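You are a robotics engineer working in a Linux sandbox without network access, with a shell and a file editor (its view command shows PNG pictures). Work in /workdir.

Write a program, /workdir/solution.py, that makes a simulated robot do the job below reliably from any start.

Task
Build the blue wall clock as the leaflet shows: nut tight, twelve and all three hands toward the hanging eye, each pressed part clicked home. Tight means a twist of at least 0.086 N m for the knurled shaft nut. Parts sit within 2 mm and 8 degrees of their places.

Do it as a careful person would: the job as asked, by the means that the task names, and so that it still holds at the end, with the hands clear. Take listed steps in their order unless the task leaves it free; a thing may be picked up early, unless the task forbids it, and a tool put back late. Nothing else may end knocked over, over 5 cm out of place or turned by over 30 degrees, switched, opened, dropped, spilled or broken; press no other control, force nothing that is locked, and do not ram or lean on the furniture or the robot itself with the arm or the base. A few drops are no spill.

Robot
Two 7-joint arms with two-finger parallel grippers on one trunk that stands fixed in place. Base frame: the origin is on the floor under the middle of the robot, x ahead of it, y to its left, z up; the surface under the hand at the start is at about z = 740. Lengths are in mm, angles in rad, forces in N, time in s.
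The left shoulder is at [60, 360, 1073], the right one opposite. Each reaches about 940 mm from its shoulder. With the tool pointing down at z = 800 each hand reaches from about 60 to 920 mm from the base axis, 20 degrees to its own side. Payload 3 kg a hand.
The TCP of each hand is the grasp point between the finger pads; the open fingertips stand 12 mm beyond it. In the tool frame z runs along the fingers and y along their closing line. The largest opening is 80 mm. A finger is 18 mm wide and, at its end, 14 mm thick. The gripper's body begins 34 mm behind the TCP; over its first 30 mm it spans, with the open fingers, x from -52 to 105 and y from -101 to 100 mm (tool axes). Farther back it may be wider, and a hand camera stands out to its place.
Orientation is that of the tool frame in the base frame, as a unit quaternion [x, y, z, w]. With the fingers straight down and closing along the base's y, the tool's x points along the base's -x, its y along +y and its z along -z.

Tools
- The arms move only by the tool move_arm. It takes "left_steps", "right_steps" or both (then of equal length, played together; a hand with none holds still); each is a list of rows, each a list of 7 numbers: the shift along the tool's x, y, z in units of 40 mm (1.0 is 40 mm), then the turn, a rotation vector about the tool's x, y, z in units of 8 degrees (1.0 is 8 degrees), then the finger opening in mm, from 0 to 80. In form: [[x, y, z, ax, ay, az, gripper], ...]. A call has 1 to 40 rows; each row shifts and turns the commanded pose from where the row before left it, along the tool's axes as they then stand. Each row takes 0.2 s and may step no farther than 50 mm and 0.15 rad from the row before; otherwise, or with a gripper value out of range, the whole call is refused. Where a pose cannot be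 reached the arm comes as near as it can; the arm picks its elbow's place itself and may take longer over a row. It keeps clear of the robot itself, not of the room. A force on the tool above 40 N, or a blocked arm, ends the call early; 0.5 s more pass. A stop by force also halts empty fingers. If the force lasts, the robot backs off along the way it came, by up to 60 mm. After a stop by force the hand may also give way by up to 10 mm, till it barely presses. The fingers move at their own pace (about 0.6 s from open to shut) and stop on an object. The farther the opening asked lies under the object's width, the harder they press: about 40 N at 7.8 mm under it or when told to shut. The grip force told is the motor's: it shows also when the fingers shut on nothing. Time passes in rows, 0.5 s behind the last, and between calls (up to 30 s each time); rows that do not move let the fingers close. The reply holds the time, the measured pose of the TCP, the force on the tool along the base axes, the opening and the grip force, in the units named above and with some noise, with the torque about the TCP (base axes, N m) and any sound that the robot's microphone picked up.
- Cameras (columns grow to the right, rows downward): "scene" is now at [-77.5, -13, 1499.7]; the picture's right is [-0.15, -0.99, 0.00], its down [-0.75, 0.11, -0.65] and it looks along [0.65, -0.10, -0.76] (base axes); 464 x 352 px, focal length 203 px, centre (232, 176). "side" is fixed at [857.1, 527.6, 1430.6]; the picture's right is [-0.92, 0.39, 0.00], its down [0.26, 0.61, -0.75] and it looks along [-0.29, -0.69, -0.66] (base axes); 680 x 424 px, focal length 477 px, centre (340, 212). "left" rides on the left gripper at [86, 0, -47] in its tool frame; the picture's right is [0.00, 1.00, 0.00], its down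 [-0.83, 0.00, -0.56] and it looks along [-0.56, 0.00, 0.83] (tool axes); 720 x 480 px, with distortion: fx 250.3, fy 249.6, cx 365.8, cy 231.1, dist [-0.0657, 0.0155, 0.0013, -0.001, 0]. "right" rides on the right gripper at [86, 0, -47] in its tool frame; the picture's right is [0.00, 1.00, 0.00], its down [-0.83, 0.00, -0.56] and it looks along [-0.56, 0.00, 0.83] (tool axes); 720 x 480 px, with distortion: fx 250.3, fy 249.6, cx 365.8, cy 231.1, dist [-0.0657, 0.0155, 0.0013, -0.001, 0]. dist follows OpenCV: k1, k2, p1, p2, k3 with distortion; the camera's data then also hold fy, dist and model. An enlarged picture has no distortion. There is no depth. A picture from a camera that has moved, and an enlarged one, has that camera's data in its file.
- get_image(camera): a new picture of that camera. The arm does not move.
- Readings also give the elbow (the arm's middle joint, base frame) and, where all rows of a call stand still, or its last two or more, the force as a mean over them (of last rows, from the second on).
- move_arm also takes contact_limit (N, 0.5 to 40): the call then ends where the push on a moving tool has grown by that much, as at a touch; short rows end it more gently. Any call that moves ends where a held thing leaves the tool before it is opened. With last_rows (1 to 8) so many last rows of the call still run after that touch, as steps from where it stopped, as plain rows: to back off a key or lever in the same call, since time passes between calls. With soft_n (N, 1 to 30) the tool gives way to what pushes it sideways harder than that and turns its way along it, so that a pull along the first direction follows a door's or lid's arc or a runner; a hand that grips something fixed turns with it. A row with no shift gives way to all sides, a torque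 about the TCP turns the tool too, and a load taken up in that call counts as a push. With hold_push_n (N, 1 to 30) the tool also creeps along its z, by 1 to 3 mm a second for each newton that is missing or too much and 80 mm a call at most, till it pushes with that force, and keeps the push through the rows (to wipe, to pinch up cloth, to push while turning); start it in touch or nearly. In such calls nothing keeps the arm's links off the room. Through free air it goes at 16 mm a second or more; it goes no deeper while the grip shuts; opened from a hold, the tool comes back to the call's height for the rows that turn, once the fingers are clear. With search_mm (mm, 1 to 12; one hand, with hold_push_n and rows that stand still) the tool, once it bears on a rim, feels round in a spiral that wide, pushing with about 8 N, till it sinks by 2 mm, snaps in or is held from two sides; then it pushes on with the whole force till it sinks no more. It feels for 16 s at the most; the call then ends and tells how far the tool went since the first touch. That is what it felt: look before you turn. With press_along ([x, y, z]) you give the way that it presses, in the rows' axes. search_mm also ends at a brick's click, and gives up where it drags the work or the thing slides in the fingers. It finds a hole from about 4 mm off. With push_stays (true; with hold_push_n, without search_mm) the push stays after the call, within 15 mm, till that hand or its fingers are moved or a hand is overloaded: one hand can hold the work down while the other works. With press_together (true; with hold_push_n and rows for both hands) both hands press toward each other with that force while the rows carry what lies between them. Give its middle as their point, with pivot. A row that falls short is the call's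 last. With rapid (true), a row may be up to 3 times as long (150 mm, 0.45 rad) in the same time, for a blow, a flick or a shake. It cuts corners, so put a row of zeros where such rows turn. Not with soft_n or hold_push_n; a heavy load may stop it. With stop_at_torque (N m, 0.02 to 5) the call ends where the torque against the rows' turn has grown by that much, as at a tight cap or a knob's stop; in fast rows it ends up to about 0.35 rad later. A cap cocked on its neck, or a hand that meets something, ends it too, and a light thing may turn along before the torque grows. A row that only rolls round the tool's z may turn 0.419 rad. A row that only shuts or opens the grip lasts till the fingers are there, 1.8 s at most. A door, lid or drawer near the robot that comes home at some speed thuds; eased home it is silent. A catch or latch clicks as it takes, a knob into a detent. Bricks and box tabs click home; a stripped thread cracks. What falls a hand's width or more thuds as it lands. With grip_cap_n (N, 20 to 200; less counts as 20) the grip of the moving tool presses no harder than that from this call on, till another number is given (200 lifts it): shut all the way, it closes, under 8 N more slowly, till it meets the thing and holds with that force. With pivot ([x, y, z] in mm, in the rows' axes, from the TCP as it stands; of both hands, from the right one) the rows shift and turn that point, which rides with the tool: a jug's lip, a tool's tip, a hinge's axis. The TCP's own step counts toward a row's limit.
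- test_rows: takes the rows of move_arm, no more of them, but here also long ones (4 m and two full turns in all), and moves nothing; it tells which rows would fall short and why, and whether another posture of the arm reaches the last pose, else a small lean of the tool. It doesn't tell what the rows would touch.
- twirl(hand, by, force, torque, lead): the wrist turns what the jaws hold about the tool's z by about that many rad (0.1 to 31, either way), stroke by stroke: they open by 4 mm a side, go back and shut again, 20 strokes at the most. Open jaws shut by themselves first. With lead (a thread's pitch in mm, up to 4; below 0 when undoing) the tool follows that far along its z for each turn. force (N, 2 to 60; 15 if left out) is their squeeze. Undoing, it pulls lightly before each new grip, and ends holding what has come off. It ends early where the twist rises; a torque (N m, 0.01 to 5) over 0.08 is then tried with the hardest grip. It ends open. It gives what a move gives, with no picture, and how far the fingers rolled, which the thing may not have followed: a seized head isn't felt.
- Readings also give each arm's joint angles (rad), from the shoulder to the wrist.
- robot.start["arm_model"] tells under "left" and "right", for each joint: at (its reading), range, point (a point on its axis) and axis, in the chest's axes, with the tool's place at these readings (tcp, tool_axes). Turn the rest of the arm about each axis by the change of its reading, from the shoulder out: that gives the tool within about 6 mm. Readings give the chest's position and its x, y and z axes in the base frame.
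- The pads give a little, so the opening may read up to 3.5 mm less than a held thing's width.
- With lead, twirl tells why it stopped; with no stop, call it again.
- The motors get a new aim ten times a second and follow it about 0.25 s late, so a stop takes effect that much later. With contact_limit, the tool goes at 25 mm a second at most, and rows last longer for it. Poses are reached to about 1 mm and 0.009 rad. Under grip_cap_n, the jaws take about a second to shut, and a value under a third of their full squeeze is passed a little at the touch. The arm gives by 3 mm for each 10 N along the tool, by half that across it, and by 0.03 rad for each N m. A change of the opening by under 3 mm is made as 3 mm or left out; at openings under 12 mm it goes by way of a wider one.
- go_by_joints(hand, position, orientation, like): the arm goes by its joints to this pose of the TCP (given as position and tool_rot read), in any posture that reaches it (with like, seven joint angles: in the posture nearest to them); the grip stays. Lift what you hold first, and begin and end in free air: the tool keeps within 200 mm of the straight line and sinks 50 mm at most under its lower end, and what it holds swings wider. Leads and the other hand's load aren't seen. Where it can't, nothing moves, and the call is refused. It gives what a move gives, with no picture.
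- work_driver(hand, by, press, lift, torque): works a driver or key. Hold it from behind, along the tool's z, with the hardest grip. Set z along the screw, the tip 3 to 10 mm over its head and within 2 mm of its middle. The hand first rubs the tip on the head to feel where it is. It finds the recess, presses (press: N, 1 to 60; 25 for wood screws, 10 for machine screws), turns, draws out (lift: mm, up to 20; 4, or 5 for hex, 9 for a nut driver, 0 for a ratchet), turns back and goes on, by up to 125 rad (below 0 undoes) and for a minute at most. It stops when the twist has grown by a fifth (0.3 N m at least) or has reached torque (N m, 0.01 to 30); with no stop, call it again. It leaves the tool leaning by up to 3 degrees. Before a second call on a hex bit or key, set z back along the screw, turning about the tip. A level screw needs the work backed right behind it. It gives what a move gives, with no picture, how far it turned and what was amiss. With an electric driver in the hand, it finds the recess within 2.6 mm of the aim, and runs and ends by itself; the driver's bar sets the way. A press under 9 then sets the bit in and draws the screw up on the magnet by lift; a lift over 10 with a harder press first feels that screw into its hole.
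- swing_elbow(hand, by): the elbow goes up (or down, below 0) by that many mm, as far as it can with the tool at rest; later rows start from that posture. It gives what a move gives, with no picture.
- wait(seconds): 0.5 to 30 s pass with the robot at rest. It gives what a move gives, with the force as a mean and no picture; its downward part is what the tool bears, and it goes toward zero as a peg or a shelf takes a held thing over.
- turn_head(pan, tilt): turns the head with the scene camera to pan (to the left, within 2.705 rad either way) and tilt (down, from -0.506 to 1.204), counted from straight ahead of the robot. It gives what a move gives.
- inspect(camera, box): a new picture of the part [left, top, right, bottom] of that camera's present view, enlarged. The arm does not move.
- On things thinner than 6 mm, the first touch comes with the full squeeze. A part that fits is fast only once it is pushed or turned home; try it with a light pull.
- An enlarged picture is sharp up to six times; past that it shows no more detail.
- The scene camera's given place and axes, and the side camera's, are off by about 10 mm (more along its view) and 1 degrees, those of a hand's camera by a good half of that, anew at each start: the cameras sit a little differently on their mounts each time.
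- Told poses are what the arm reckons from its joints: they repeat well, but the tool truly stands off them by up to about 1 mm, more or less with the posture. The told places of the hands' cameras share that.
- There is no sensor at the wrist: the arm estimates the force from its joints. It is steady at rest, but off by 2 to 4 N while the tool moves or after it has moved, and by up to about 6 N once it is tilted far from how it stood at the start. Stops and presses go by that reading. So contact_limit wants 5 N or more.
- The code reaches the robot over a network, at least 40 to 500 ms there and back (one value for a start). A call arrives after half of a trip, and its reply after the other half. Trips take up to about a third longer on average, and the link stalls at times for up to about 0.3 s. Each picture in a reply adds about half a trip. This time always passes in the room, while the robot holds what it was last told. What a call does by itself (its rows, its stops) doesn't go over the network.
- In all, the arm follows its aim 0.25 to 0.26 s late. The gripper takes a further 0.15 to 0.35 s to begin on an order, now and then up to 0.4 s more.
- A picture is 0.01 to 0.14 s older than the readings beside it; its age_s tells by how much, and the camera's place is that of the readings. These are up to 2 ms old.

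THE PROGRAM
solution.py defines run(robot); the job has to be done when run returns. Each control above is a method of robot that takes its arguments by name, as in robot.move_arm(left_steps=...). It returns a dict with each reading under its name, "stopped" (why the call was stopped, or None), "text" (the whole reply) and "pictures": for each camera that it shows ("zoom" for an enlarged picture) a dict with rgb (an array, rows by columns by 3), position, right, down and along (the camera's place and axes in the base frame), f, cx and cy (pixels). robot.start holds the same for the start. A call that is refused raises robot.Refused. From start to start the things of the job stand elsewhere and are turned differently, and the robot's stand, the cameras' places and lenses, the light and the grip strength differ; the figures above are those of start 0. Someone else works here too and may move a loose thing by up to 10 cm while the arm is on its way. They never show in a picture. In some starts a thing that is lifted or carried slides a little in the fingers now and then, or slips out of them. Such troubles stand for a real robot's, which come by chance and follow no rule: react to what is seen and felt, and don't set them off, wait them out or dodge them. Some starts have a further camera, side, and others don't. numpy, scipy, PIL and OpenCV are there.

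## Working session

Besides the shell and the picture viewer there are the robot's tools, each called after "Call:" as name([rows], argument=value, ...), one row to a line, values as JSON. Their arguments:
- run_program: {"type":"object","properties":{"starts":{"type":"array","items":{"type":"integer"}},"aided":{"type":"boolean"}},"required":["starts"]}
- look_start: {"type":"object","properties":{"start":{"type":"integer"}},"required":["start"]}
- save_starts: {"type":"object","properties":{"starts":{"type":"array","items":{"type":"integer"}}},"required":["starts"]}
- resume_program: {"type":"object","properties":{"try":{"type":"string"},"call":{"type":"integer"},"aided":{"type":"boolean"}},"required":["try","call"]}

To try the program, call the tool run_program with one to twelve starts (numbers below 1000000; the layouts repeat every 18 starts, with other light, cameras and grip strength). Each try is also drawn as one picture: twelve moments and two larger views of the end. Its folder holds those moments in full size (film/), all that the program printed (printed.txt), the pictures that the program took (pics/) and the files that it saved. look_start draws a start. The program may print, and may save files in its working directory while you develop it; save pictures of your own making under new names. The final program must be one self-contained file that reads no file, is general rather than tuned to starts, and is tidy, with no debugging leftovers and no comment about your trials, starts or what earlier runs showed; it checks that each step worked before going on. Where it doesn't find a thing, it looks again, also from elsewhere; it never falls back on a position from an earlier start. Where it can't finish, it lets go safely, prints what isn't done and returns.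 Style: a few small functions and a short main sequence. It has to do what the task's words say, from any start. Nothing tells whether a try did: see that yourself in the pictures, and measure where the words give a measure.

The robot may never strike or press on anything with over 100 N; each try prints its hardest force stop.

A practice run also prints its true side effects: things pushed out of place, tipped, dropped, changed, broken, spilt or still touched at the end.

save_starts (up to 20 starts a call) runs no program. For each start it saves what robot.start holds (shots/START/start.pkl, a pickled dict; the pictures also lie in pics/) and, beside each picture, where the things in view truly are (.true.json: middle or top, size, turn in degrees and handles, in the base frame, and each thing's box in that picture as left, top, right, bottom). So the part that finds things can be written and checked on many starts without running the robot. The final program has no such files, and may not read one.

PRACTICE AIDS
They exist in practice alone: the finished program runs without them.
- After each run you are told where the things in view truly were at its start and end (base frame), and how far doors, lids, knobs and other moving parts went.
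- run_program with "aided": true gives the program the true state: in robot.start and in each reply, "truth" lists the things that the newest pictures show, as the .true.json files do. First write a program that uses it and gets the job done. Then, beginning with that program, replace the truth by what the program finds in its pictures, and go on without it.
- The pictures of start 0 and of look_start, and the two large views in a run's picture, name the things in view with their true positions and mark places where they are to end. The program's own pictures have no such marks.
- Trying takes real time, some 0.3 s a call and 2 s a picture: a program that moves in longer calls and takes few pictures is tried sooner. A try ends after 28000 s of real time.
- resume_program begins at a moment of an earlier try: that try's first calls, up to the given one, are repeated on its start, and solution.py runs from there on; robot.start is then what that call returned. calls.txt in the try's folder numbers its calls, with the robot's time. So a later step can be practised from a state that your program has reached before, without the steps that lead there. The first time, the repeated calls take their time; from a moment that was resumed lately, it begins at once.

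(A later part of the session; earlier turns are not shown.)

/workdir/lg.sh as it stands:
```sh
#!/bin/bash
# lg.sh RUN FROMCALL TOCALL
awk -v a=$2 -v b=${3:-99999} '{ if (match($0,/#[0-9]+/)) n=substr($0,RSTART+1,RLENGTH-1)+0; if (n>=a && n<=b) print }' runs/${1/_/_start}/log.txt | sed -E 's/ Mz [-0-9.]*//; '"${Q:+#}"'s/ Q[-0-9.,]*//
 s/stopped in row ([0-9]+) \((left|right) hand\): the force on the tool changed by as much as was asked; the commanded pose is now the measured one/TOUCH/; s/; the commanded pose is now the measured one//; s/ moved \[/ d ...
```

```bash
cd /workdir; W=190 ./lg.sh 028_604 195 224 | cut -c1-190; echo ......;  W=260 ./lg.sh 028_604 412 428
```

```text
hand#195 rubber washer [-0.22 0.02 -6.78 | -179.9 0.5 0.1] q0.89 was [-0.2 -0.11 -5.98 | -179.9] free [0.28 0.01 6.74]
  #196 l [606.8 293.7 775.6 | -0.1] w21.1/0 g22 F -0.6 -0.6 -0.9
==== #196 insert rubber washer clock [743.04 53.62 740.63 | -90.5]
  #197 l [664.6 191.0 807.8 | -14.5] w0.0/0 g34 F 0.0 1.4 -0.1  | stopped in row 5 (left hand): the held thing left the tool
!! rubber washer: it has left the fingers
==== #197 recover rubber washer clock [743.04 53.62 740.63 | -90.5]
  #198 l [664.4 191.4 808.1 | -14.5] w0.0/0 g34 F -0.8 2.0 -0.8 seconds=0.6
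  #199 l [664.4 191.4 808.1 | -14.5] w0.0/0 g34 F -0.7 1.9 -0.8
  #200 l [664.4 191.5 808.0 | -14.5] w6.0/6 g0 F -0.7 1.9 -0.6
  #201 l [664.5 191.0 842.8 | -14.5] w6.0/6 g0 F -0.7 -1.2 -0.6
  #202 l [663.7 191.4 1011.1 | 0.1 14.9 0.3] w79.7/80 g0 F -0.8 -0.4 -0.9
likely#203 rubber washer r130 [(0.88, 635, 239)]
see#204 seek rubber washer [636.64 240.29 750.94 | -0.0 -0.3 -2.3] q1.0 d[1.44 0.84 -9.06 | -0.0 -0.3 -2.3]
  #205 l [696.2 239.6 814.4 | 0.1] w79.7/80 g0 F -3.2 -0.6 1.5
see#206 sight_up rubber washer [636.34 240.81 750.25 | -0.0 0.8 -0.7] q0.98 d[-0.3 0.54 -0.67 | 0.0 1.0 1.5]
  #207 l [606.3 241.4 810.2 | -0.3] w79.7/80 g0 F -2.9 -2.1 -2.3
see#208 sight_up rubber washer [636.49 240.83 750.1 | 0.0] q1.0 d[0.15 0.02 -0.15 | -0.0 -1.1 0.7]
==== #208 draw_out rubber washer clock [743.04 53.62 740.63 | -90.5]
  #209 l [636.6 240.7 794.0 | 0.1] w63.6/0 g0 F 1.1 -0.7 1.2
  #210 l [636.2 240.7 777.7 | 0.2] w43.7/0 g0 F -1.5 0.1 0.4
  #211 l [636.4 241.1 775.3 | 0.2] w23.5/0 g0 F 0.5 0.1 -1.4
  #212 l [636.7 241.0 773.8 | 0.2] w0.0/0 g0 F 0.6 0.8 -0.8
  #213 l [636.3 240.8 763.4 | 0.2] w0.0/0 g0 F -0.3 -1.9 0.6 contact=6 | stopped in row 7 (left hand): the force on the tool changed by as much as was asked; the commanded pose now lies on t
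  #214 l [636.4 247.3 763.6 | 0.1] w0.0/0 g1 F -0.1 -3.0 4.2 hold_pu=5
  #215 l [636.4 247.4 763.5 | 0.1] w0.0/0 g2 F -0.3 -2.5 4.4
  #216 l [636.4 248.0 763.5 | 0.2] w0.0/0 g0 F 0.5 -1.4 2.4
  #217 l [635.8 248.5 807.6 | 0.2] w0.0/0 g0 F -0.5 1.6 0.3
  #218 l [637.0 240.8 1010.3 | -0.4 15.2 -0.3] w79.4/80 g0 F -0.5 -1.2 -1.5
likely#219 rubber washer r130 [(0.84, 634, 241)]
see#220 seek rubber washer [637.11 242.24 752.12 | 0.2 -29.8 2.8] q1.0 d[2.73 0.41 -7.88 | 0.2 -29.8 2.8]
  #221 l [695.7 244.1 815.7 | 1.4] w79.4/80 g0 F -1.5 -0.6 -1.1
see#222 sight_up rubber washer [636.32 242.28 750.59 | 1.6 0.7 -0.8] q0.98 d[-1.45 -0.0 -0.93 | -0.0 30.5 -3.2]
  #223 l [606.2 241.3 809.5 | 1.4] w79.4/80 g0 F 0.6 -0.2 1.3
see#224 sight_up rubber washer [635.69 242.42 750.03 | 1.6] q1.0 d[-0.62 0.17 -0.57 | -0.0 -0.8 0.8]
==== #224 draw_out rubber washer clock [743.04 53.62 740.63 | -90.5]
......
likely#412 rubber washer r130 [(0.63, 743, 106)]
see#413 seek rubber washer [751.35 106.15 744.45 | 0.0 -0.5 -0.3] q0.9 d[8.1 -0.01 -15.55 | 0.0 -0.5 -0.3]
  #414 l [796.3 110.8 811.4 | 0.1] w79.7/80 g0 F 0.7 -0.5 0.6
see#415 sight_up rubber washer [750.56 105.07 746.64 | -0.0] q0.95 d[-0.77 -1.09 2.19 | -0.0]
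  #416 l [720.2 105.0 812.6 | 0.1] w79.7/80 g0 F -1.4 0.4 -0.4
see#417 sight_up rubber washer [750.95 105.29 745.43 | 0.0 -0.8 -0.0] q0.88 d[0.39 0.22 -1.21 | -0.0 -0.7 0.3]
==== #417 draw_out rubber washer clock [747.93 59.01 740.6 | -83.8]
  #418 l [740.6 104.9 788.8 | -90.4] w9.1/0 g0 F 0.8 1.1 -0.3
  #419 l [740.2 104.8 773.2 | -90.4] w0.0/0 g34 F 0.1 -1.5 1.1
  #420 l [740.1 104.9 769.7 | -90.4] w0.0/0 g34 F -2.4 -1.4 0.1
  #421 l [740.0 105.0 769.5 | -90.4] w0.0/0 g34 F -2.1 -1.5 0.5
  #422 l [739.4 105.3 759.6 | -90.4] w0.0/0 g34 F -1.3 1.9 1.0 contact=6 | stopped in row 8 (left hand): the force on the tool changed by as much as was asked; the commanded pose now lies on the row's line, as far along as the tool got
  #423 l [787.0 98.9 868.3 | -90.3 -4.0 11.3] w10.1/0 g0 F -0.7 -2.9 2.7 hold_pu=5 | stopped in row 3 (left hand): the force on the tool passed its limit at 332 N (the readings are from after the stop)
  #424 l [784.7 102.9 857.5 | -90.0 -3.7 10.5] w0.2/0 g0 F -1.2 -1.0 -0.3
  #425 l [784.7 102.7 902.1 | -90.0 -3.7 10.4] w0.2/0 g0 F -1.4 -1.0 0.5
  #426 l [779.7 71.6 840.8 | 0.1] w79.9/80 g0 F -2.0 -1.0 0.7
see#427 see_clock movement [749.5 63.92 744.7 | -89.5] q0.14 d[-4.71 2.09 -0.2 | -5.8]
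  #428 l [646.1 105.0 1011.5 | 0.1 15.1 -0.3] w79.9/80 g0 F 0.1 -0.7 0.1
```

```bash
cd /workdir; W=170 ./lg.sh 028_612 603 668
```

```text
hand#603 stud at 6 [-4.25 -0.04 -8.46 | 90.2] q0.74 was [-4.23 0.28 -8.94 | 90.2] free [ 4.42 -0.04  8.33]
  #604 r [557.3 -119.1 781.8 | 29.8] w9.2/0 g44 F -0.4 1.2 -2.3
==== #604 insert stud at 6 clock [700.33 -35.81 740.28 | -106.0]
INJECT drop at row 6 of 8
  #605 r [654.6 -22.0 809.9 | -16.0] w17.2/0 g0 F -1.5 1.5 -0.4
!! stud at 6: injected
==== #605 recover stud at 6 clock [700.33 -35.81 740.28 | -106.0]
  #606 r [654.7 -22.1 810.0 | -16.0] w17.2/17 g0 F -1.6 1.5 -0.5 seconds=0.6
  #607 r [654.7 -22.1 810.0 | -16.0] w17.2/17 g0 F -1.6 1.5 -0.5
  #608 r [654.7 -22.1 810.0 | -16.0] w23.3/23 g0 F -1.6 1.6 -0.5
  #609 r [654.7 -21.9 845.0 | -16.0] w23.3/23 g0 F 0.2 2.7 -1.5
   truth [('hour stud', [651.0, -23.0, 769.0], -130.0, 41), ('hour stud', [686.0, -84.0, 766.0], -35.0, 0), ('hour stud', [562.0, -164.0, 761.0], -79.0, 0), ('hour stud',
==== #609 fasten stud at 6 clock [700.33 -35.81 740.28 | -106.0]
==== #609 height_in_seat stud at 6 clock [700.33 -35.81 740.28 | -106.0]
see#610 see_clock dial [700.66 -35.75 765.65 | -106.0] q0.78 d[-0.15 0.3 -0.33 | 0.0]
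see#611 height_in_seat stud at 6 [650.53 -22.88 773.07 | 74.0] q0.17 d[-1.43 0.69 2.92 | -0.0]
  #612 r [741.9 -49.7 879.5 | -16.0] w23.3/23 g0 F -1.7 1.5 -1.5
see#613 see_clock dial [700.27 -35.96 765.72 | -106.0] q0.86 d[0.31 -0.32 0.07 | -0.0]
see#614 height_in_seat stud at 6 [651.11 -22.8 770.07 | 74.0] q0.21 d[-0.93 -0.16 -0.16 | -0.0]
   check z inf
!! stud at 6: it is not seen in its seat
==== #614 recover stud at 6 clock [700.27 -35.96 740.02 | -106.0]
  #615 r [741.9 -49.2 879.9 | -16.0] w23.3/23 g0 F -1.8 1.7 -1.3 seconds=0.6
  #616 r [741.9 -49.3 879.9 | -16.0] w23.3/23 g0 F -1.8 1.6 -1.3
  #617 r [741.9 -49.2 879.9 | -16.0] w29.4/29 g0 F -1.7 1.6 -1.3
  #618 r [742.8 -49.3 914.5 | -16.0] w29.4/29 g0 F -1.1 1.8 -1.6
  #619 r [744.0 -36.5 879.1 | 0.1] w79.8/80 g0 F -1.8 0.6 -1.4
see#620 see_clock dial [700.33 -35.5 765.98 | -106.0] q0.86 d[-0.45 -0.07 0.26 | 0.0]
  #621 r [614.1 -41.6 1010.3 | 0.0 14.9 0.4] w79.8/80 g0 F -0.6 2.3 -1.0
likely#622 stud at 6 r130 [(0.74, 688, -86), (0.61, 752, -50), (0.58, 780, -66), (0.45, 653, -25), (0.17, 531, -127), (0.16, 704, -34)]
see#623 seek stud at 6 [650.5 -24.48 768.58 | -119.9 41.8 -3.6] q0.78 d[-3.11 0.52 8.58 | -119.9 41.8 -3.6]
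see#624 seek stud at 6 [773.45 -58.7 770.53 | 179.8 39.2 1.5] q0.56 d[-7.16 7.31 10.53 | 179.8 39.2 1.5]
  #625 r [634.1 32.2 827.7 | 107.5] w79.8/80 g0 F -1.1 1.6 -0.7
see#626 sight_up stud at 6 [650.66 -24.7 772.09 | -117.9 41.2 -1.6] q0.88 d[-2.25 0.09 2.7 | 1.5 -0.6 0.6]
  #627 r [659.3 -53.7 814.9 | 107.4] w79.8/80 g0 F -0.5 1.9 -0.6
see#628 sight_up stud at 6 [650.94 -25.21 772.29 | -116.7 41.1 -0.9] q0.87 d[0.11 0.48 0.37 | 0.9]
==== #628 draw_out stud at 6 clock [700.33 -35.5 740.28 | -106.0]
  #629 r [654.0 -24.2 818.4 | 179.7] w0.0/0 g34 F -1.4 2.2 -0.6
  #630 r [654.5 -23.9 802.8 | 179.7] w0.0/0 g34 F -1.1 2.4 -0.6
  #631 r [654.3 -24.9 799.1 | 179.7] w0.0/0 g34 F -1.1 2.3 -0.7
  #632 r [655.0 -24.5 788.3 | 179.7] w0.0/0 g34 F -0.5 2.1 0.0 contact=6 | stopped in row 8 (right hand): the force on the tool changed by as much as was asked; the comma
   tips after lower [-1.88 -4.5 7.47 | 105.7]
  #633 r [663.0 -23.3 787.9 | 179.7] w0.0/0 g34 F -2.0 4.1 2.8 hold_pu=5
  #634 r [662.9 -23.3 787.8 | 179.7 0.5 -0.2] w0.0/0 g34 F -2.1 4.3 3.1
  #635 r [663.1 -25.3 829.7 | 179.7] w0.0/0 g34 F 0.2 2.1 -1.3
  #636 r [744.4 -35.7 880.9 | -0.1] w79.6/80 g0 F -0.5 1.6 -0.5
see#637 see_clock dial [700.41 -35.88 765.98 | -106.0] q0.87 d[0.34 0.18 -0.0 | 0.0]
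  #638 r [616.0 -43.4 1010.0 | 0.1 14.8 0.0] w79.6/80 g0 F -1.1 1.6 -0.8
likely#639 stud at 6 r130 [(0.76, 654, -20), (0.74, 688, -85), (0.63, 752, -49), (0.59, 780, -65), (0.17, 704, -33), (0.17, 531, -126)]
see#640 seek stud at 6 [651.81 -21.06 768.31 | -1.0 -1.1 -0.6] q0.91 d[-2.85 -0.45 8.31 | -1.0 -1.1 -0.6]
  #641 r [592.4 -19.9 825.5 | 178.9] w79.6/80 g0 F -1.1 2.2 -1.1
see#642 sight_up stud at 6 [651.99 -21.4 770.45 | -1.1] q0.94 d[0.23 -0.36 2.14 | -0.0 1.4 0.8]
  #643 r [681.1 -22.0 813.1 | 178.9 -0.5 -0.1] w79.6/80 g0 F -0.7 1.8 -1.0
see#644 sight_up stud at 6 [652.28 -21.18 770.58 | 0.0] q0.93 d[0.28 0.23 0.13 | 1.1]
   truth [('hour stud', [652.0, -21.0, 767.0], -11.0, 0), ('hour stud', [687.0, -84.0, 766.0], -35.0, 0), ('hour stud', [562.0, -164.0, 761.0], -79.0, 0), ('hour stud', [
  #645 r [742.4 -49.4 881.0 | -16.0] w79.6/80 g0 F -1.1 2.0 -1.0
see#646 see_clock dial [700.22 -35.81 766.12 | -106.0] q0.86 d[-0.01 -0.21 0.14 | 0.0]
==== #646 grab stud at 6 clock [700.22 -35.81 740.42 | -106.0]
  #647 r [594.7 -3.1 827.6 | 162.9] w22.5/22 g0 F 0.4 1.8 -1.4
see#648 sight_up stud at 6 [651.59 -21.31 770.92 | -106.8] q1.0 d[0.07 -0.38 0.6 | -0.0]
  #649 r [647.6 -20.2 804.1 | 163.3] w22.5/22 g0 F 0.7 0.9 -1.3
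see#650 sight_up stud at 6 [651.96 -21.76 771.14 | -106.8] q0.97 d[0.32 0.49 0.22 | -0.0]
  #651 r [647.6 -19.7 802.6 | 163.2] w22.5/22 g0 F 0.3 1.3 -1.1
  #652 r [647.2 -19.6 798.3 | 163.2] w22.5/22 g0 F -0.3 1.0 -0.6 contact=8 | stopped in row 5 (right hand): the force on the tool changed by as much as was asked; the com
   tips after lower [1.02 4.45 17.33 | 89.2]
!! stud at 6: the fingers do not get down beside it
==== #652 recover stud at 6 clock [700.22 -35.81 740.42 | -106.0]
  #653 r [647.2 -19.6 798.4 | 163.2] w22.5/22 g0 F -0.6 1.2 -0.6 seconds=0.6
  #654 r [647.2 -19.6 798.4 | 163.2] w22.5/22 g0 F -0.6 1.2 -0.6
  #655 r [647.2 -19.6 798.4 | 163.2] w28.6/28 g0 F 0.1 1.3 -1.0
  #656 r [647.1 -19.9 833.2 | 163.2] w28.6/28 g0 F -0.6 2.4 -1.7
  #657 r [742.9 -37.1 880.1 | 0.0] w79.8/80 g0 F -0.6 1.9 -1.1
see#658 see_clock dial [700.53 -35.78 765.87 | -106.0] q0.86 d[-0.12 0.3 -0.25 | -0.0]
  #659 r [615.7 -42.2 1009.4 | -0.2 14.7 0.2] w79.8/80 g0 F -0.5 2.0 -0.6
likely#660 stud at 6 r130 [(0.75, 654, -20), (0.74, 689, -85), (0.62, 753, -49), (0.58, 781, -65), (0.17, 532, -126), (0.16, 704, -33)]
see#661 seek stud at 6 [651.52 -21.39 769.86 | -0.5 0.4 0.7] q0.91 d[-2.88 -0.83 9.86 | -0.5 0.4 0.7]
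  #662 r [591.5 -21.0 827.2 | 179.7] w79.8/80 g0 F -1.1 2.7 -0.6
see#663 sight_up stud at 6 [651.86 -21.33 770.71 | -0.5] q0.97 d[0.33 0.08 0.85 | -0.0]
  #664 r [682.2 -21.1 812.8 | 179.5] w79.8/80 g0 F -0.4 2.3 -0.9
see#665 sight_up stud at 6 [652.57 -21.31 771.16 | -1.0] q0.93 d[0.71 0.03 0.45 | -0.5]
   truth [('hour stud', [652.0, -21.0, 767.0], -11.0, 0), ('hour stud', [687.0, -84.0, 766.0], -35.0, 0), ('hour stud', [562.0, -164.0, 761.0], -79.0, 0), ('hour stud', [
  #666 r [741.8 -48.4 879.7 | -16.0] w79.8/80 g0 F -1.0 2.8 -1.8
see#667 see_clock dial [700.37 -35.46 765.87 | -106.0] q0.86 d[-0.26 -0.25 -0.0 | -0.0]
==== #667 grab stud at 6 clock [700.37 -35.46 740.17 | -106.0]
  #668 r [669.4 36.4 828.4 | 74.0] w21.4/22 g0 F -1.8 2.2 -1.6
```

```bash
cd /workdir; grep -l "does not get tight" runs/0*/printed.txt; grep -nE "^TRIAL|^!!|^INJECT|truth|^==== .* (build_in|hand_over|draw_out)" runs/028_start609/log.txt | sed -E "s/'hour stud', //g; s/\.0([],)])/\1/g" | cut -c1-170 | head -90
```

```text
runs/026_start404/printed.txt
runs/028_start605/printed.txt
runs/028_start613/printed.txt
71:==== #74 build_in movement clock [625.81 -45.88 738.61 | -87.9 -0.0 0]
130:==== #118 build_in battery clock [625.71 -44.60 740.24 | -87.9 -0.0 0]
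183:==== #156 build_in rubber washer clock [625.72 -44.66 740.69 | -87.9 0.0 -0]
217:==== #180 build_in dial clock [625.45 -44.77 740.61 | -87.9 0.0 0]
250:==== #203 build_in brass washer clock [625.64 -44.87 740.46 | -87.5 0.0 0]
282:TRIAL nut 0.92
283:==== #225 build_in nut clock [625.54 -44.46 739.95 | -87.6 -0.0 0]
299:INJECT drop at row 7 of 8
301:!! nut: injected
307:   truth [('knurled shaft nut', [625, -45, 774], -103, 0)]
449:TRIAL stud at 12 0.87
450:==== #376 build_in stud at 12 clock [625.61 -44.26 740.10 | -89.1 0.0 -0]
466:INJECT drop at row 9 of 11
468:!! stud at 12: injected
474:   truth [([469, -115, 761], -82, 0), ([426, -121, 761], -82, 0), ([475, -158, 761], -82, 0), ([681, -40, 771], -127, 180)]
483:!! stud at 12: it is not seen in its seat
498:==== #411 draw_out stud at 12 clock [625.90 -44.02 740.12 | -89.1 0.0 -0]
518:==== #429 draw_out stud at 12 clock [624.89 -44.16 740.43 | -89.1 0.0 -0]
545:   truth [([469, -115, 761], -82, 0), ([426, -121, 761], -82, 0), ([475, -158, 761], -82, 0), ([671, -40, 771], -92, 90)]
549:!! stud at 12: it is not where it was
576:==== #481 draw_out stud at 12 clock [625.25 -43.90 740.19 | -89.2 0.0 -0]
601:   truth [([469, -115, 761], -82, 0), ([426, -121, 761], -82, 0), ([475, -158, 761], -82, 0), ([671, -40, 771], -92, 90)]
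605:!! stud at 12: it is not where it was
643:   truth [([469, -115, 761], -82, 0), ([426, -121, 761], -82, 0), ([475, -158, 761], -82, 0), ([671, -40, 771], -92, 90)]
647:!! stud at 12: it is not where it was
672:==== #568 draw_out stud at 12 clock [625.25 -43.90 740.19 | -89.2 0.0 -0]
703:   truth [([469, -115, 761], -82, 0), ([426, -121, 761], -82, 0), ([475, -158, 761], -82, 0), ([671, -40, 771], -92, 90)]
707:!! stud at 12: it is not where it was
738:==== #629 draw_out stud at 12 clock [625.25 -43.90 740.19 | -89.2 0.0 -0]
756:==== #645 draw_out stud at 12 clock [625.07 -44.17 740.19 | -89.1 0.0 -0]
776:   truth [([469, -115, 761], -82, 0), ([426, -121, 761], -82, 0), ([475, -158, 761], -82, 0), ([682, -40, 771], -124, 180)]
787:!! stud at 12: the fingers do not get down beside it
802:==== #684 draw_out stud at 12 clock [626.03 -44.17 740.17 | -89.1 0.0 -0]
822:==== #702 draw_out stud at 12 clock [625.08 -44.03 740.13 | -89.1 0.0 -0]
846:   truth [([469, -115, 761], -82, 0), ([426, -121, 761], -82, 0), ([475, -158, 761], -82, 0), ([672, -39, 771], -87, 90)]
861:==== #735 hand_over stud at 12 clock [625.68 -44.05 740.09 | -89.1 0.0 -0]
877:!! stud at 12: the fingers did not close on it
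882:   truth [([469, -115, 761], -82, 0), ([428, -121, 763], -82, 35), ([476, -158, 761], -82, 0), ([540, 164, 949], -178, 90)]
883:==== #753 hand_over stud at 12 clock [625.68 -44.05 740.09 | -89.1 0.0 -0]
899:!! stud at 12: the fingers did not close on it
910:   truth [([468, -116, 761], -83, 0), ([442, -120, 754], -82, 180), ([474, -160, 761], -83, 0), ([672, -39, 771], -88, 90)]
926:==== #788 hand_over stud at 12 clock [625.68 -44.05 740.09 | -89.1 0.0 -0]
942:!! stud at 12: the fingers did not close on it
947:   truth [([468, -116, 761], -79, 0), ([451, -119, 754], -86, 180), ([473, -160, 761], -82, 0), ([540, 165, 949], -179, 90)]
948:==== #806 hand_over stud at 12 clock [625.68 -44.05 740.09 | -89.1 0.0 -0]
964:!! stud at 12: the fingers did not close on it
965:!! GAVE UP stud at 12 the stud at 12 is not fast in its place
969:TRIAL stud at 3 0.61
970:==== #824 build_in stud at 3 clock [625.68 -44.05 740.09 | -89.1 0.0 -0]
976:!! stud at 3: it is not where it was
989:   truth [([468, -116, 761], -79, 0), ([454, -118, 754], -86, 180), ([474, -160, 761], -83, 0), ([540, 142, 744], -157, 49)]
1004:==== #851 hand_over stud at 3 clock [625.73 -44.39 740.44 | -89.1 0.0 -0]
1005:INJECT drop at row 10 of 18
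1007:!! stud at 3: injected
1020:   truth [([468, -116, 761], -79, 0), ([505, 56, 745], -154, 180), ([474, -160, 761], -83, 0), ([540, 142, 744], -157, 49)]
1033:==== #873 hand_over stud at 3 clock [625.73 -44.39 740.44 | -89.1 0.0 -0]
1095:TRIAL stud at 6 0.8
1096:==== #922 build_in stud at 6 clock [625.46 -44.29 740.11 | -89.1 0.0 -0]
1112:INJECT drop at row 6 of 8
1114:!! stud at 6: injected
1120:   truth [([574, -45, 767], -121, 0), ([626, -95, 766], -161, 0), ([474, -160, 761], -83, 0), ([540, 142, 744], -157, 49)]
1148:==== #957 build_in stud at 9 clock [625.17 -44.19 740.07 | -89.1 0.0 -0]
1218:TRIAL short hand 0.54
1219:==== #1011 build_in short hand clock [625.49 -44.05 740.10 | -89.3 0.0 -0]
1227:!! short hand: it is not where it was
1242:   truth [('short clock hand', [461, -215, 763], -83, 40), ('long clock hand', [481, -268, 763], -80, 26), ('sweep hand', [484, -321, 751], 11, 0)]
1248:!! short hand: it is not where it was
1266:==== #1050 draw_out short hand clock [625.36 -43.76 740.23 | -89.3 0.0 -0]
1283:==== #1066 draw_out short hand clock [625.36 -43.76 740.23 | -89.3 0.0 -0]
1300:   truth [('short clock hand', [457, -214, 761], -83, 34), ('long clock hand', [479, -267, 763], -80, 26), ('sweep hand', [482, -320, 751], 11, 0)]
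1318:INJECT drop at row 6 of 12
1320:!! short hand: injected
1333:==== #1108 draw_out short hand clock [625.71 -43.89 740.20 | -89.2 0.0 -0]
1350:==== #1124 draw_out short hand clock [625.71 -43.89 740.20 | -89.2 0.0 -0]
1366:   truth [('short clock hand', [506, -172, 750], -85, 2), ('long clock hand', [477, -267, 762], -79, 25), ('sweep hand', [481, -321, 751], 11, 0)]
1404:==== #1166 build_in long hand clock [622.43 -44.94 740.07 | -89.0 0.0 -0]
1416:!! long hand: the fingers did not close on it
1422:   truth [('short clock hand', [638, -45, 775], -88, 0), ('long clock hand', [476, -268, 762], -79, 24), ('sweep hand', [481, -321, 751], 11, 0)]
1435:!! long hand: the fingers did not close on it
1441:   truth [('short clock hand', [638, -45, 775], -88, 0), ('long clock hand', [476, -268, 762], -79, 24), ('sweep hand', [481, -321, 751], 11, 0)]
1454:!! long hand: the fingers did not close on it
1467:==== #1217 draw_out long hand clock [622.51 -44.95 740.10 | -89.0 0.0 -0]
1483:==== #1232 draw_out long hand clock [622.51 -44.95 740.10 | -89.0 0.0 -0]
1499:   truth [('short clock hand', [638, -45, 775], -88, 0), ('long clock hand', [476, -268, 762], -80, 23), ('sweep hand', [481, -321, 751], 11, 0)]
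1510:!! long hand: the fingers do not get down beside it
1523:==== #1267 draw_out long hand clock [622.45 -45.02 739.85 | -89.0 0.0 -0]
1540:==== #1283 draw_out long hand clock [622.45 -45.02 739.85 | -89.0 0.0 -0]
1555:   truth [('short clock hand', [638, -45, 775], -88, 0), ('long clock hand', [468, -264, 761], -83, 23), ('sweep hand', [474, -316, 751], 11, 0)]
1566:!! long hand: the fingers do not get down beside it
1579:==== #1317 draw_out long hand clock [622.97 -45.03 740.19 | -89.0 0.0 -0]
```

```bash
cd /workdir; Q=1 W=250 ./lg.sh 028_609 735 772; ls runs/028_start609/film | head -20; tail -20 runs/028_start609/printed.txt
```

```text
  #735 l [666.3 -39.7 790.2 | 1.3] w9.3/0 g49 F -0.6 0.8 1.3 Q0.7,0.9,-0.2,1.4,0.2,0.8,0.5
==== #735 hand_over stud at 12 clock [625.68 -44.05 740.09 | -89.1]
  #736 l [539.9 170.0 924.5 | -90.2] w9.3/0 g50 F 0.6 0.9 0.5 Q0.5,0.1,-0.1,2.3,0.0,0.7,-1.2
  #737 l [541.2 0.4 926.1 | 0.1 89.9 89.9] w9.3/0 g50 F 0.0 1.0 -0.4 Q0.1,0.5,0.2,2.2,1.8,1.3,-2.7
  #738 r [539.5 -170.5 923.8 | 90.0] w13.9/14 g0 F 0.0 0.1 0.9 Q0.5,0.1,-0.1,2.3,0.0,0.7,-1.2
  #739 r [542.3 -71.9 867.2 | 88.4 70.8 -1.8] w13.9/14 g0 F -1.5 -3.7 -0.2 Q-0.1,0.8,0.2,2.1,1.7,1.7,-2.9  | the right wrist leant on something, up to 54 N | hardest press of base, trunk or arm so far: 31 N | stopped in row 16 (right hand): the arm w
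  #740 r [541.4 -21.6 900.0 | 88.7 71.0 -1.4] w13.9/14 g0 F -0.8 -2.4 -0.9 Q-0.0,0.8,0.3,2.1,1.8,1.7,-2.9  | hardest press of base, trunk or arm so far: 31 N
  #741 r [541.8 -13.6 905.8 | 89.0 71.0 -1.0] w13.9/14 g0 F -1.0 -7.7 -4.3 Q-0.0,0.8,0.3,2.1,1.8,1.6,-2.9  | hardest press of base, trunk or arm so far: 31 N
  #742 r [542.3 -12.2 907.0 | 89.0 71.2 -0.8] w13.9/14 g1 F -1.4 -11.4 -7.0 Q-0.0,0.7,0.3,2.1,1.8,1.6,-2.9  | hardest press of base, trunk or arm so far: 31 N
  #743 r [542.8 -9.8 908.7 | 89.7 59.3 -0.6] w13.9/14 g0 F -1.9 -4.9 -5.0 Q-0.0,0.9,0.3,2.0,1.8,1.8,-2.9 contact=6 | the right wrist leant on something, up to 39 N | hardest press of base, trunk or arm so far: 34 N | stopped in row 3 (right hand): th
  #744 r [542.9 -10.7 907.9 | 89.5 59.5 -0.8] w0.0/0 g38 F -3.0 -3.0 -1.9 Q-0.0,0.9,0.3,2.0,1.8,1.8,-2.9 grip_ca=200.0 | the right wrist leant on something, up to 9 N | hardest press of base, trunk or arm so far: 34 N
  #745 r [542.9 -10.7 907.9 | 89.5 59.5 -0.8] w0.0/0 g38 F -3.0 -3.0 -2.0 Q-0.0,0.9,0.3,2.0,1.8,1.8,-2.9  | the right wrist leant on something, up to 5 N | hardest press of base, trunk or arm so far: 34 N
  #746 r [542.8 -10.7 907.9 | 89.7 59.4 -0.8] w23.9/24 g0 F -3.2 -2.7 -1.3 Q-0.0,0.9,0.3,2.0,1.8,1.8,-2.9  | the right wrist leant on something, up to 5 N | hardest press of base, trunk or arm so far: 34 N
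  #747 r [541.5 -11.8 908.7 | 89.6 59.3 -1.3] w23.9/24 g0 F -1.5 -3.0 -0.9 Q-0.0,0.9,0.3,2.0,1.8,1.8,-2.9  | the right wrist leant on something, up to 32 N | hardest press of base, trunk or arm so far: 34 N | stopped in row 2 (right hand): the arm wa
  #748 l [540.4 170.4 930.2 | -90.4] w9.3/0 g50 F 2.0 0.5 -0.2 Q0.4,0.1,-0.0,2.3,0.0,0.7,-1.2  | the right wrist leant on something, up to 12 N | hardest press of base, trunk or arm so far: 34 N
  #749 r [541.2 -12.1 925.0 | 89.5 59.3 -1.4] w23.9/24 g0 F -2.1 -2.4 -0.4 Q-0.1,0.8,0.3,2.0,1.8,1.8,-2.9  | hardest press of base, trunk or arm so far: 34 N
  #750 r [419.9 -520.7 1079.7 | 0.1] w23.9/24 g0 F -0.1 0.6 0.5 Q-0.1,-0.5,-0.3,2.5,-0.2,1.1,-0.3 hand=right positio=[420.0, -520.0, 1080.0] orienta=[0, 1, 0, 0] like=[0.037, -0.188, 0.082, 2.398, 0.019, 0.932, 0.106] | hardest press of base, trunk o
!! stud at 12: the fingers did not close on it
==== #750 recover stud at 12 clock [625.68 -44.05 740.09 | -89.1]
  #751 l [540.7 170.2 930.0 | -90.4] w9.3/0 g50 F 2.2 2.4 0.4 Q0.4,0.1,-0.0,2.3,0.0,0.7,-1.2 seconds=0.6 | hardest press of base, trunk or arm so far: 34 N
  #752 l [540.7 170.2 930.0 | -90.4] w9.3/0 g50 F 2.3 2.4 0.4 Q0.4,0.1,-0.0,2.3,0.0,0.7,-1.2  | hardest press of base, trunk or arm so far: 34 N
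  #753 l [540.3 170.2 958.8 | -90.4] w9.3/0 g50 F -1.0 1.7 -0.6 Q0.4,0.1,-0.0,2.3,0.0,0.8,-1.2  | hardest press of base, trunk or arm so far: 34 N
   truth [('hour stud', [469.0, -115.0, 761.0], -82.0, 0), ('hour stud', [428.0, -121.0, 763.0], -82.0, 35), ('hour stud', [476.0, -158.0, 761.0], -82.0, 0), ('hour stud', [540.0, 164.0, 949.0], -178.0, 90)]
==== #753 hand_over stud at 12 clock [625.68 -44.05 740.09 | -89.1]
  #754 l [540.9 170.0 925.8 | -89.9] w9.3/0 g50 F 0.5 1.6 0.3 Q0.4,0.1,-0.0,2.3,0.0,0.7,-1.2  | hardest press of base, trunk or arm so far: 34 N
  #755 l [538.4 -0.0 923.6 | -89.5 90.0 0.0] w9.3/0 g50 F 0.9 1.7 -0.8 Q0.1,0.5,0.2,2.2,1.8,1.3,-2.7  | hardest press of base, trunk or arm so far: 34 N
  #756 r [540.6 -169.8 925.4 | 90.0] w14.1/14 g0 F -0.1 0.7 0.4 Q0.5,0.1,-0.1,2.3,0.0,0.7,-1.2  | hardest press of base, trunk or arm so far: 34 N
  #757 r [541.8 -72.7 867.5 | 88.1 70.8 -1.9] w14.1/14 g0 F -1.6 -2.9 -0.5 Q-0.1,0.8,0.2,2.1,1.7,1.7,-2.9  | the right wrist leant on something, up to 48 N | hardest press of base, trunk or arm so far: 34 N | stopped in row 16 (right hand): the arm w
  #758 r [539.9 -22.1 897.3 | 88.3 71.1 -1.8] w14.1/14 g0 F -2.0 -3.4 -0.1 Q-0.0,0.8,0.3,2.1,1.8,1.7,-2.9  | the right wrist leant on something, up to 11 N | hardest press of base, trunk or arm so far: 34 N
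  #759 r [538.6 -13.0 903.7 | 88.6 71.1 -1.4] w14.1/14 g0 F -1.7 -5.4 -4.3 Q-0.0,0.8,0.3,2.1,1.8,1.6,-2.9  | hardest press of base, trunk or arm so far: 34 N
  #760 r [538.9 -11.8 905.3 | 88.7 71.2 -1.2] w14.1/14 g0 F -1.3 -8.2 -8.0 Q-0.0,0.7,0.3,2.1,1.8,1.6,-2.9  | hardest press of base, trunk or arm so far: 34 N
  #761 r [539.4 -10.3 905.6 | 89.5 60.5 -0.7] w14.1/14 g0 F -2.2 -2.1 -1.2 Q-0.0,0.9,0.3,2.0,1.8,1.8,-2.9 contact=6 | the right wrist leant on something, up to 35 N | hardest press of base, trunk or arm so far: 34 N | stopped in row 3 (right hand): t
  #762 r [538.9 -10.6 905.7 | 89.5 60.5 -0.7] w0.0/0 g38 F -2.3 -2.2 -0.7 Q-0.0,0.9,0.3,2.0,1.8,1.8,-2.9 grip_ca=200.0 | hardest press of base, trunk or arm so far: 34 N
  #763 r [538.9 -10.6 905.7 | 89.5 60.5 -0.7] w0.0/0 g38 F -2.2 -2.1 -0.8 Q-0.0,0.9,0.3,2.0,1.8,1.8,-2.9  | hardest press of base, trunk or arm so far: 34 N
  #764 r [538.9 -10.6 905.7 | 89.5 60.5 -0.7] w23.9/24 g0 F -2.2 -2.1 -0.7 Q-0.0,0.9,0.3,2.0,1.8,1.8,-2.9  | hardest press of base, trunk or arm so far: 34 N
  #765 r [536.2 -21.2 910.3 | 89.0 59.8 -2.3] w23.9/24 g0 F -0.9 -4.2 -4.9 Q-0.1,0.9,0.3,2.0,1.8,1.8,-2.9  | the right wrist leant on something, up to 77 N | hardest press of base, trunk or arm so far: 64 N | stopped in row 3 (right hand): the arm wa
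  #766 l [542.2 169.4 930.3 | -90.1] w9.3/0 g49 F -0.2 -0.2 0.6 Q0.4,0.1,0.0,2.3,0.0,0.7,-1.2  | hardest press of base, trunk or arm so far: 64 N
  #767 r [536.0 -21.2 925.1 | 88.9 59.8 -2.4] w23.9/24 g0 F -2.5 -2.7 -1.6 Q-0.1,0.8,0.3,2.1,1.8,1.8,-2.9  | hardest press of base, trunk or arm so far: 64 N
  #768 r [420.5 -519.7 1079.8 | -0.1] w23.9/24 g0 F 0.2 0.3 0.0 Q-0.1,-0.5,-0.3,2.5,-0.2,1.1,-0.3 hand=right positio=[420.0, -520.0, 1080.0] orienta=[0, 1, 0, 0] like=[0.037, -0.188, 0.082, 2.398, 0.019, 0.932, 0.106] | hardest press of base, trunk o
!! stud at 12: the fingers did not close on it
==== #768 recover stud at 12 clock [625.68 -44.05 740.09 | -89.1]
  #769 l [542.0 169.6 930.5 | -90.1] w9.3/0 g51 F 0.3 1.6 1.2 Q0.4,0.1,0.0,2.3,0.0,0.7,-1.2 seconds=0.6 | hardest press of base, trunk or arm so far: 64 N
  #770 l [542.0 169.6 930.5 | -90.1] w9.3/0 g50 F 0.3 1.6 1.2 Q0.4,0.1,0.0,2.3,0.0,0.7,-1.2  | hardest press of base, trunk or arm so far: 64 N
  #771 l [541.5 169.8 961.0 | -90.1] w9.3/0 g50 F -0.7 -2.1 -1.2 Q0.4,0.1,0.0,2.3,0.0,0.8,-1.2  | hardest press of base, trunk or arm so far: 64 N
  #772 l [666.2 -39.3 800.8 | 1.1] w9.3/0 g50 F 0.3 0.8 -0.7 Q0.7,0.9,-0.1,1.4,0.2,0.8,0.5  | hardest press of base, trunk or arm so far: 64 N
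00_0s.png
01_47s.png
02_121s.png
03_187s.png
04_303s.png
05_477s.png
06_743s.png
07_928s.png
08_1146s.png
09_1411s.png
10_1930s.png
11_2225s.png
stud at 12: it is not where it was
stud at 12: the fingers do not get down beside it
stud at 12: the fingers did not close on it
stud at 12: the fingers did not close on it
stud at 12: the fingers did not close on it
stud at 12: the fingers did not close on it
GAVE UP stud at 12 the stud at 12 is not fast in its place
stud at 3: it is not where it was
stud at 3: injected
stud at 6: injected
short hand: it is not where it was
short hand: it is not where it was
short hand: injected
long hand: the fingers did not close on it
long hand: the fingers did not close on it
long hand: the fingers did not close on it
long hand: the fingers do not get down beside it
long hand: the fingers do not get down beside it
sweep hand: it is not where it was
The clock is built.
```

```bash
cd /workdir; W=170 ./lg.sh 028_609 716 735 | grep -v "^  #"; echo; W=170 ./lg.sh 028_609 440 470 | grep -v "^  #"; python3 sh.py 400 4 028_609:727,729,734,441
```

```text
see#716 seek stud at 12 [698.23 -38.7 780.8 | 160.0 47.9 1.6] q0.39 d[-10.06 -3.82 20.8 | 160.0 47.9 1.6]
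see#717 seek stud at 12 [710.92 -42.9 760.85 | 0.1] q0.54 d[1.63 6.98 0.85 | 0.1]
see#718 seek stud at 12 [625.88 -41.04 770.44 | 40.1 -43.8 -2.3] q0.55 d[0.59 4.84 10.44 | 40.1 -43.8 -2.3]
likely#719 stud at 12 r330 [(0.62, 427, -120), (0.62, 476, -159), (0.51, 745, -201), (0.51, 662, -246), (0.49, 716, -335), (0.47, 692, -314)]
see#720 seek stud at 12 [673.66 -38.7 774.42 | 7.1 89.3 4.2] q0.74 d[-5.63 2.68 14.42 | 7.1 89.3 4.2]
see#722 sight_up stud at 12 [675.0 -39.16 771.19 | -65.8 -88.0 69.0] q0.9 d[3.25 -0.53 1.28 | 1.8 1.4 -0.2]
see#724 sight_up stud at 12 [674.68 -39.23 771.61 | 83.4 87.9 80.2] q0.86 d[-0.42 -0.04 -0.33 | 0.2 -1.1 -0.1]
   truth [('hour stud', [469.0, -115.0, 761.0], -82.0, 0), ('hour stud', [426.0, -121.0, 761.0], -82.0, 0), ('hour stud', [475.0, -158.0, 761.0], -82.0, 0), ('hour stud',
==== #724 grab stud at 12 clock [625.68 -44.05 740.09 | -89.1]
see#726 sight_up stud at 12 [674.75 -38.97 771.0 | 93.4 -4.3 89.8] q0.86 d[0.2 -0.4 -0.23 | 0.0]
see#728 sight_up stud at 12 [675.03 -39.35 771.85 | 93.4 -4.3 89.8] q0.93 d[-0.33 0.88 0.26 | 0.0]
   tips after lower [-3.64 -10.62 0.66 | 90.4]
   grabbed [674.09 -39.3 772.58 | 93.4 -4.3 89.8] cost 3974 left
hand#734 stud at 12 [7.96 0.09 -9.27 | 92.1 -4.3 89.7] q0.81 was [7.93 0.22 -8.69 | 92.1 -4.3 89.6] free [-8.33  0.06  9.47]
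==== #735 hand_over stud at 12 clock [625.68 -44.05 740.09 | -89.1]

likely#441 stud at 12 r130 [(0.49, 675, -39), (0.48, 703, -48), (0.42, 717, -44), (0.19, 620, -42), (0.18, 799, 49), (0.16, 786, -62)]
see#442 seek stud at 12 [676.27 -39.08 765.14 | 3.1 -87.7 -4.8] q0.68 d[0.85 0.58 5.14 | 3.1 -87.7 -4.8]
see#443 seek stud at 12 [710.99 -42.41 758.69 | -0.1 0.4 0.9] q0.57 d[7.58 6.25 -1.31 | -0.1 0.4 0.9]
see#444 seek stud at 12 [710.82 -42.45 759.08 | -0.2] q0.57 d[-6.6 2.21 -0.92 | -0.2]
see#445 seek stud at 12 [623.33 -38.19 755.43 | 120.5 89.1 1.9] q0.54 d[2.91 4.47 -4.57 | 120.5 89.1 1.9]
likely#446 stud at 12 r330 [(0.7, 425, -120), (0.6, 468, -114), (0.57, 780, -288), (0.57, 663, -250), (0.56, 474, -159), (0.55, 776, -229)]
see#447 seek stud at 12 [723.02 -40.41 734.16 | -139.9 37.6 -3.2] q0.52 d[5.1 1.75 -25.84 | -139.9 37.6 -3.2]
see#448 seek stud at 12 [775.09 -275.24 774.78 | 160.0 -46.8 -1.3] q0.8 d[-5.82 12.92 14.78 | 160.0 -46.8 -1.3]
see#450 sight_up stud at 12 [781.29 -283.5 783.85 | 159.9 -81.8 1.1] q0.28 d[-0.69 5.35 -12.64 | 0.9 -35.0 -2.6]
see#452 sight_up stud at 12 [787.67 -283.09 798.33 | 168.4 86.7 6.2] q0.36 d[-7.22 2.46 -26.76 | 2.1 -46.4 -4.6]
see#454 sight_up stud at 12 [776.97 -285.33 803.44 | -18.9 80.4 -2.4] q0.28 d[-17.32 8.3 -23.63 | -179.3 33.6 4.9]
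   truth [('hour stud', [469.0, -115.0, 761.0], -82.0, 0), ('hour stud', [426.0, -121.0, 761.0], -82.0, 0), ('hour stud', [475.0, -158.0, 761.0], -82.0, 0), ('hour stud',
==== #454 grab stud at 12 clock [625.25 -43.9 740.19 | -89.2]
see#456 sight_up stud at 12 [777.96 -281.74 800.01 | -23.3 84.1 -4.3] q0.3 d[-15.02 4.64 -20.97 | -178.6 37.4 2.9]
!! stud at 12: it is not where it was
==== #456 recover stud at 12 clock [625.25 -43.9 740.19 | -89.2]
likely#462 stud at 12 r130 [(0.62, 688, -317), (0.62, 698, -215), (0.61, 684, -225), (0.61, 667, -285), (0.61, 674, -301), (0.59, 667, -254)]
see#463 seek stud at 12 [772.43 -263.8 787.54 | -40.4 -41.3 -0.9] q0.35 d[-14.66 0.45 27.54 | -40.4 -41.3 -0.9]
see#464 seek stud at 12 [723.93 -341.92 739.47 | 60.0 -46.8 3.4] q0.46 d[5.84 2.32 -20.53 | 60.0 -46.8 3.4]
likely#465 stud at 12 r330 [(0.69, 698, -44), (0.53, 665, -278), (0.52, 718, -342), (0.52, 682, -227), (0.51, 674, -302), (0.51, 694, -321)]
see#466 seek stud at 12 [725.62 -348.87 737.55 | 0.1 85.0 1.7] q0.52 d[7.53 -6.13 -22.45 | 0.1 85.0 1.7]
see#467 seek stud at 12 [694.5 -49.97 769.04 | -179.3 -79.5 -1.1] q0.48 d[-4.09 -5.73 9.04 | -179.3 -79.5 -1.1]
see#468 seek stud at 12 [792.66 -530.9 785.76 | -20.1 50.6 -0.9] q0.51 d[-18.43 27.85 25.76 | -20.1 50.6 -0.9]
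see#469 seek stud at 12 [600.22 -565.4 760.54 | -100.0 48.9 -7.5] q0.4 d[-2.37 2.34 0.54 | -100.0 48.9 -7.5]Traceback (most recent call last):
  File "/workdir/sh.py", line 18, in <module>
    ims+=show(run,[int(c) for c in cs.split(',')],size,raw=raw)
         ~~~~^^^^^^^^^^^^^^^^^^^^^^^^^^^^^^^^^^^^^^^^^^^^^^^^^^
  File "/workdir/sh.py", line 8, in show
    e=[e for e in S if e['call']==c][-1]; v=vw(run,e)
      ~~~~~~~~~~~~~~~~~~~~~~~~~~~~~~^^^^
IndexError: list index out of range
```

```bash
cd /workdir; n=$(grep -n "slides over" runs/028_start605/log.txt | head -1 | cut -d: -f1); sed -n "$((n-22)),$((n+40))p" runs/028_start605/log.txt | sed -E 's/ Q[-0-9.,]*//; s/ Mz [-0-9.]*//' | cut -c1-200
```

```text
  #260 t307.8 r [419.80 -520.40 1079.80 | -0.3 -0.2 0.3] w24.4/24 g0 F 0.7 -0.1 -1.3 hand=right positio=[420.0, -520.0, 1080.0] orienta=[0, 1, 0, 0] like=[0.096, -0.054, 0.087, 2.199, 0.007, 0.998, 0.
==== #260 insert nut clock [752.51 66.00 739.74 | -85.7 -0.0 0.0]
  #261 t310.5 l [772.10 55.70 877.20 | -25.7 0.4 -0.1] w16.4/0 g42 F 0.0 -1.0 -0.4  | 
see#262 see_clock dial [752.62 66.03 765.30 | -85.7 -0.0 0.0] q1.00 moved [-0.03 0.12 -0.15 | 0.0 -0.0 0.0] 0.7s
hand#263 nut [-0.09 -0.58 -14.90 | -0.1 -0.0 -0.1] q0.09 was [-0.09 -0.58 -14.90 | -0.1 -0.0 -0.1] free [ 1.6  -0.25 14.61]
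  #264 t312.6 l [753.00 66.20 816.80 | -25.7 -0.1 0.1] w16.4/0 g42 F -0.5 -0.2 -0.1  | 
see#265 see_clock dial [752.30 66.02 765.72 | -85.7 -0.0 0.0] q0.92 moved [-0.01 -0.32 0.42 | 0.0 -0.0 0.0] 0.9s
hand#266 nut [-0.10 0.02 -16.13 | -0.1 -0.1 -0.0] q0.53 was [-0.09 -0.58 -14.90 | -0.1 -0.0 -0.1] free [ 0.48 -0.   15.89]
  #267 t314.1 l [753.50 66.20 800.30 | -25.7 -0.2 0.1] w16.4/0 g42 F -0.2 -1.5 0.1  | 
  #268 t315.0 l [752.50 66.30 799.60 | -25.7 -0.1 0.1] w16.4/0 g42 F -0.1 -0.9 -0.6  | 
   off after settle [-0.37 0.03 17.10 | 59.9 -0.2 0.1]
  #269 t318.3 l [752.70 66.30 782.30 | -25.7 -0.1 0.1] w16.4/0 g42 F -1.9 -0.9 3.5 contact=6 | 
   off after lower [-0.36 0.23 -0.20 | 59.9 -0.2 0.1]
  #270 t319.2 l [752.70 66.30 782.30 | -25.7 -0.1 0.1] w16.4/0 g42 F -1.9 -1.0 3.5  | 
  #271 t320.8 l [752.70 65.90 780.20 | -25.7 -0.1 0.1] w22.4/22 g0 F -0.5 -1.2 1.1  | 
  #272 t321.9 l [751.80 66.20 815.50 | -25.7 -0.1 0.1] w22.4/22 g0 F 0.3 -1.5 0.2  | 
==== #272 build_in nut clock [752.45 66.01 739.87 | -85.7 -0.0 0.0]
==== #272 fasten nut clock [752.45 66.01 739.87 | -85.7 -0.0 0.0]
==== #272 height_in_seat nut clock [752.45 66.01 739.87 | -85.7 -0.0 0.0]
see#273 see_clock dial [752.48 66.09 765.63 | -85.7 -0.0 0.0] q0.99 moved [-0.07 0.03 0.05 | -0.1 -0.0 0.0] 0.7s
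see#274 height_in_seat nut [751.66 66.35 767.26 | -85.7 -0.0 0.0] q0.64 moved [-0.32 -0.80 -2.31 | 0.0 0.0 0.0] 0.6s
   check z 0.84
!! nut: it slides over the thread, so it is upside down
==== #274 recover nut clock [752.48 66.09 739.93 | -85.7 -0.0 0.0]
  #275 t323.8 l [752.00 66.20 815.40 | -25.7 -0.1 0.1] w22.4/22 g0 F 0.1 -1.7 0.4 seconds=0.6 | 
  #276 t324.7 l [752.00 66.20 815.40 | -25.7 -0.1 0.1] w22.4/22 g0 F 0.2 -1.6 0.4  | 
  #277 t326.3 l [752.00 66.20 815.40 | -25.7 -0.1 0.1] w28.4/28 g0 F 0.1 -1.7 0.4  | 
  #278 t327.4 l [752.00 66.10 850.20 | -25.7 -0.2 0.1] w28.4/28 g0 F 0.5 -1.3 0.4  | 
   truth [('knurled shaft nut', [753.0, 66.0, 769.0], 96.0, 180)]
  #279 t330.1 l [753.90 23.50 878.80 | -90.2 0.0 0.0] w28.4/28 g0 F 1.0 -1.0 0.7  | 
see#280 see_clock dial [752.55 65.99 765.41 | -85.7 -0.0 0.0] q1.00 moved [0.10 0.07 -0.22 | 0.0 0.0 -0.0] 1.0s
==== #280 grab nut clock [752.55 65.99 739.71 | -85.7 -0.0 0.0]
  #281 t333.1 l [773.00 57.70 828.30 | -25.7 0.0 -0.4] w28.4/28 g0 F -0.4 -0.9 0.9  | 
see#282 sight_up nut [751.80 66.58 772.69 | -25.7 -0.0 0.0] q0.75 moved [-0.02 0.27 0.07 | 0.0 -0.0 -0.0] 0.6s
  #283 t334.7 l [752.00 66.70 806.00 | -25.7 0.1 -0.2] w28.4/28 g0 F -0.7 -0.9 0.1  | 
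see#284 sight_up nut [750.86 66.81 773.78 | -25.7 -0.0 0.0] q0.67 moved [0.94 -0.20 -1.08 | 0.0 -0.0 -0.0] 0.6s
  #285 t335.9 l [750.60 66.10 796.40 | -26.1 0.2 0.2] w28.4/28 g0 F -0.6 -1.5 0.3  | 
  #286 t336.7 l [750.60 67.10 795.20 | -26.1 0.2 0.2] w28.4/28 g0 F 0.2 -1.1 -0.3  | 
  #287 t337.6 l [750.60 66.70 796.70 | -26.1 0.2 0.2] w28.4/28 g0 F 0.5 -1.0 0.0  | 
  #288 t338.5 l [750.60 67.10 795.40 | -26.1 0.2 0.2] w28.4/28 g0 F 0.6 -1.0 -1.0  | 
  #289 t340.1 l [750.50 66.90 782.80 | -26.1 0.2 0.2] w28.4/28 g0 F -0.2 -1.9 0.1 contact=8 | 
   tips after lower [-1.11 -1.99 4.59 | 59.6 0.2 0.2]
  #290 t342.2 l [750.50 66.90 782.90 | -26.1 0.2 0.2] w16.4/0 g42 F -0.3 -1.8 0.0 grip_ca=200.0 | 
  #291 t343.5 l [750.50 66.90 782.90 | -26.1 0.2 0.2] w16.4/0 g42 F -0.2 -1.8 0.0  | 
   grabbed [750.93 66.88 773.82 | -25.7 -0.0 0.0] cost 20044 left
hand#292 nut [0.43 -0.09 -9.50 | 0.4 -0.3 -0.0] q0.53 was [0.42 0.14 -9.08 | 0.4 -0.2 -0.2] free [-1.02 -0.06  9.85]
  #293 t345.1 l [751.00 67.30 790.00 | -26.1 0.3 0.2] w3.2/0 g42 F 1.5 -1.1 -4.5  | 
!! nut: it has left the fingers
==== #293 recover nut clock [752.55 65.99 739.71 | -85.7 -0.0 0.0]
  #294 t346.3 l [751.00 67.20 790.20 | -26.1 0.3 0.2] w3.2/0 g41 F 1.5 -1.1 -4.4 seconds=0.6 | 
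  #295 t347.2 l [751.00 67.20 790.20 | -26.1 0.3 0.2] w3.2/0 g42 F 1.5 -1.1 -4.6  | 
  #296 t348.7 l [750.70 66.90 791.90 | -26.1 -0.0 0.4] w8.4/9 g0 F 0.5 -0.8 -1.0  | 
  #297 t349.7 l [750.70 66.90 826.40 | -26.1 -0.0 0.4] w8.4/9 g0 F 0.1 -1.0 -0.2  | 
   truth [('knurled shaft nut', [752.0, 67.0, 769.0], 96.0, 180)]
==== #297 fasten nut clock [752.55 65.99 739.71 | -85.7 -0.0 0.0]
==== #297 height_in_seat nut clock [752.55 65.99 739.71 | -85.7 -0.0 0.0]
see#298 see_clock dial [751.86 66.47 765.08 | -85.6 -0.0 0.0] q0.99 moved [-0.53 -0.66 -0.33 | 0.1 -0.0 0.0] 0.7s
see#299 height_in_seat nut [751.00 66.98 766.97 | -85.6 -0.0 0.0] q0.72 moved [-0.57 -0.82 -2.07 | -0.0 -0.0 0.0] 0.7s
   check z 1.08
==== #299 screw_down nut clock [751.86 66.47 739.38 | -85.6 -0.0 0.0]
  #300 t354.2 l [752.30 66.90 784.90 | 77.1 0.3 -0.2] w27.6/28 g0 F 0.2 -0.5 0.4  | 
  #301 t355.1 l [752.30 67.00 781.80 | 77.0 0.3 -0.2] w27.6/28 g0 F -0.5 -1.0 0.5  | 
  #302 t356.0 l [751.90 66.20 780.40 | 77.0 0.3 -0.2] w27.6/28 g0 F -0.7 -1.4 0.6  | 
```

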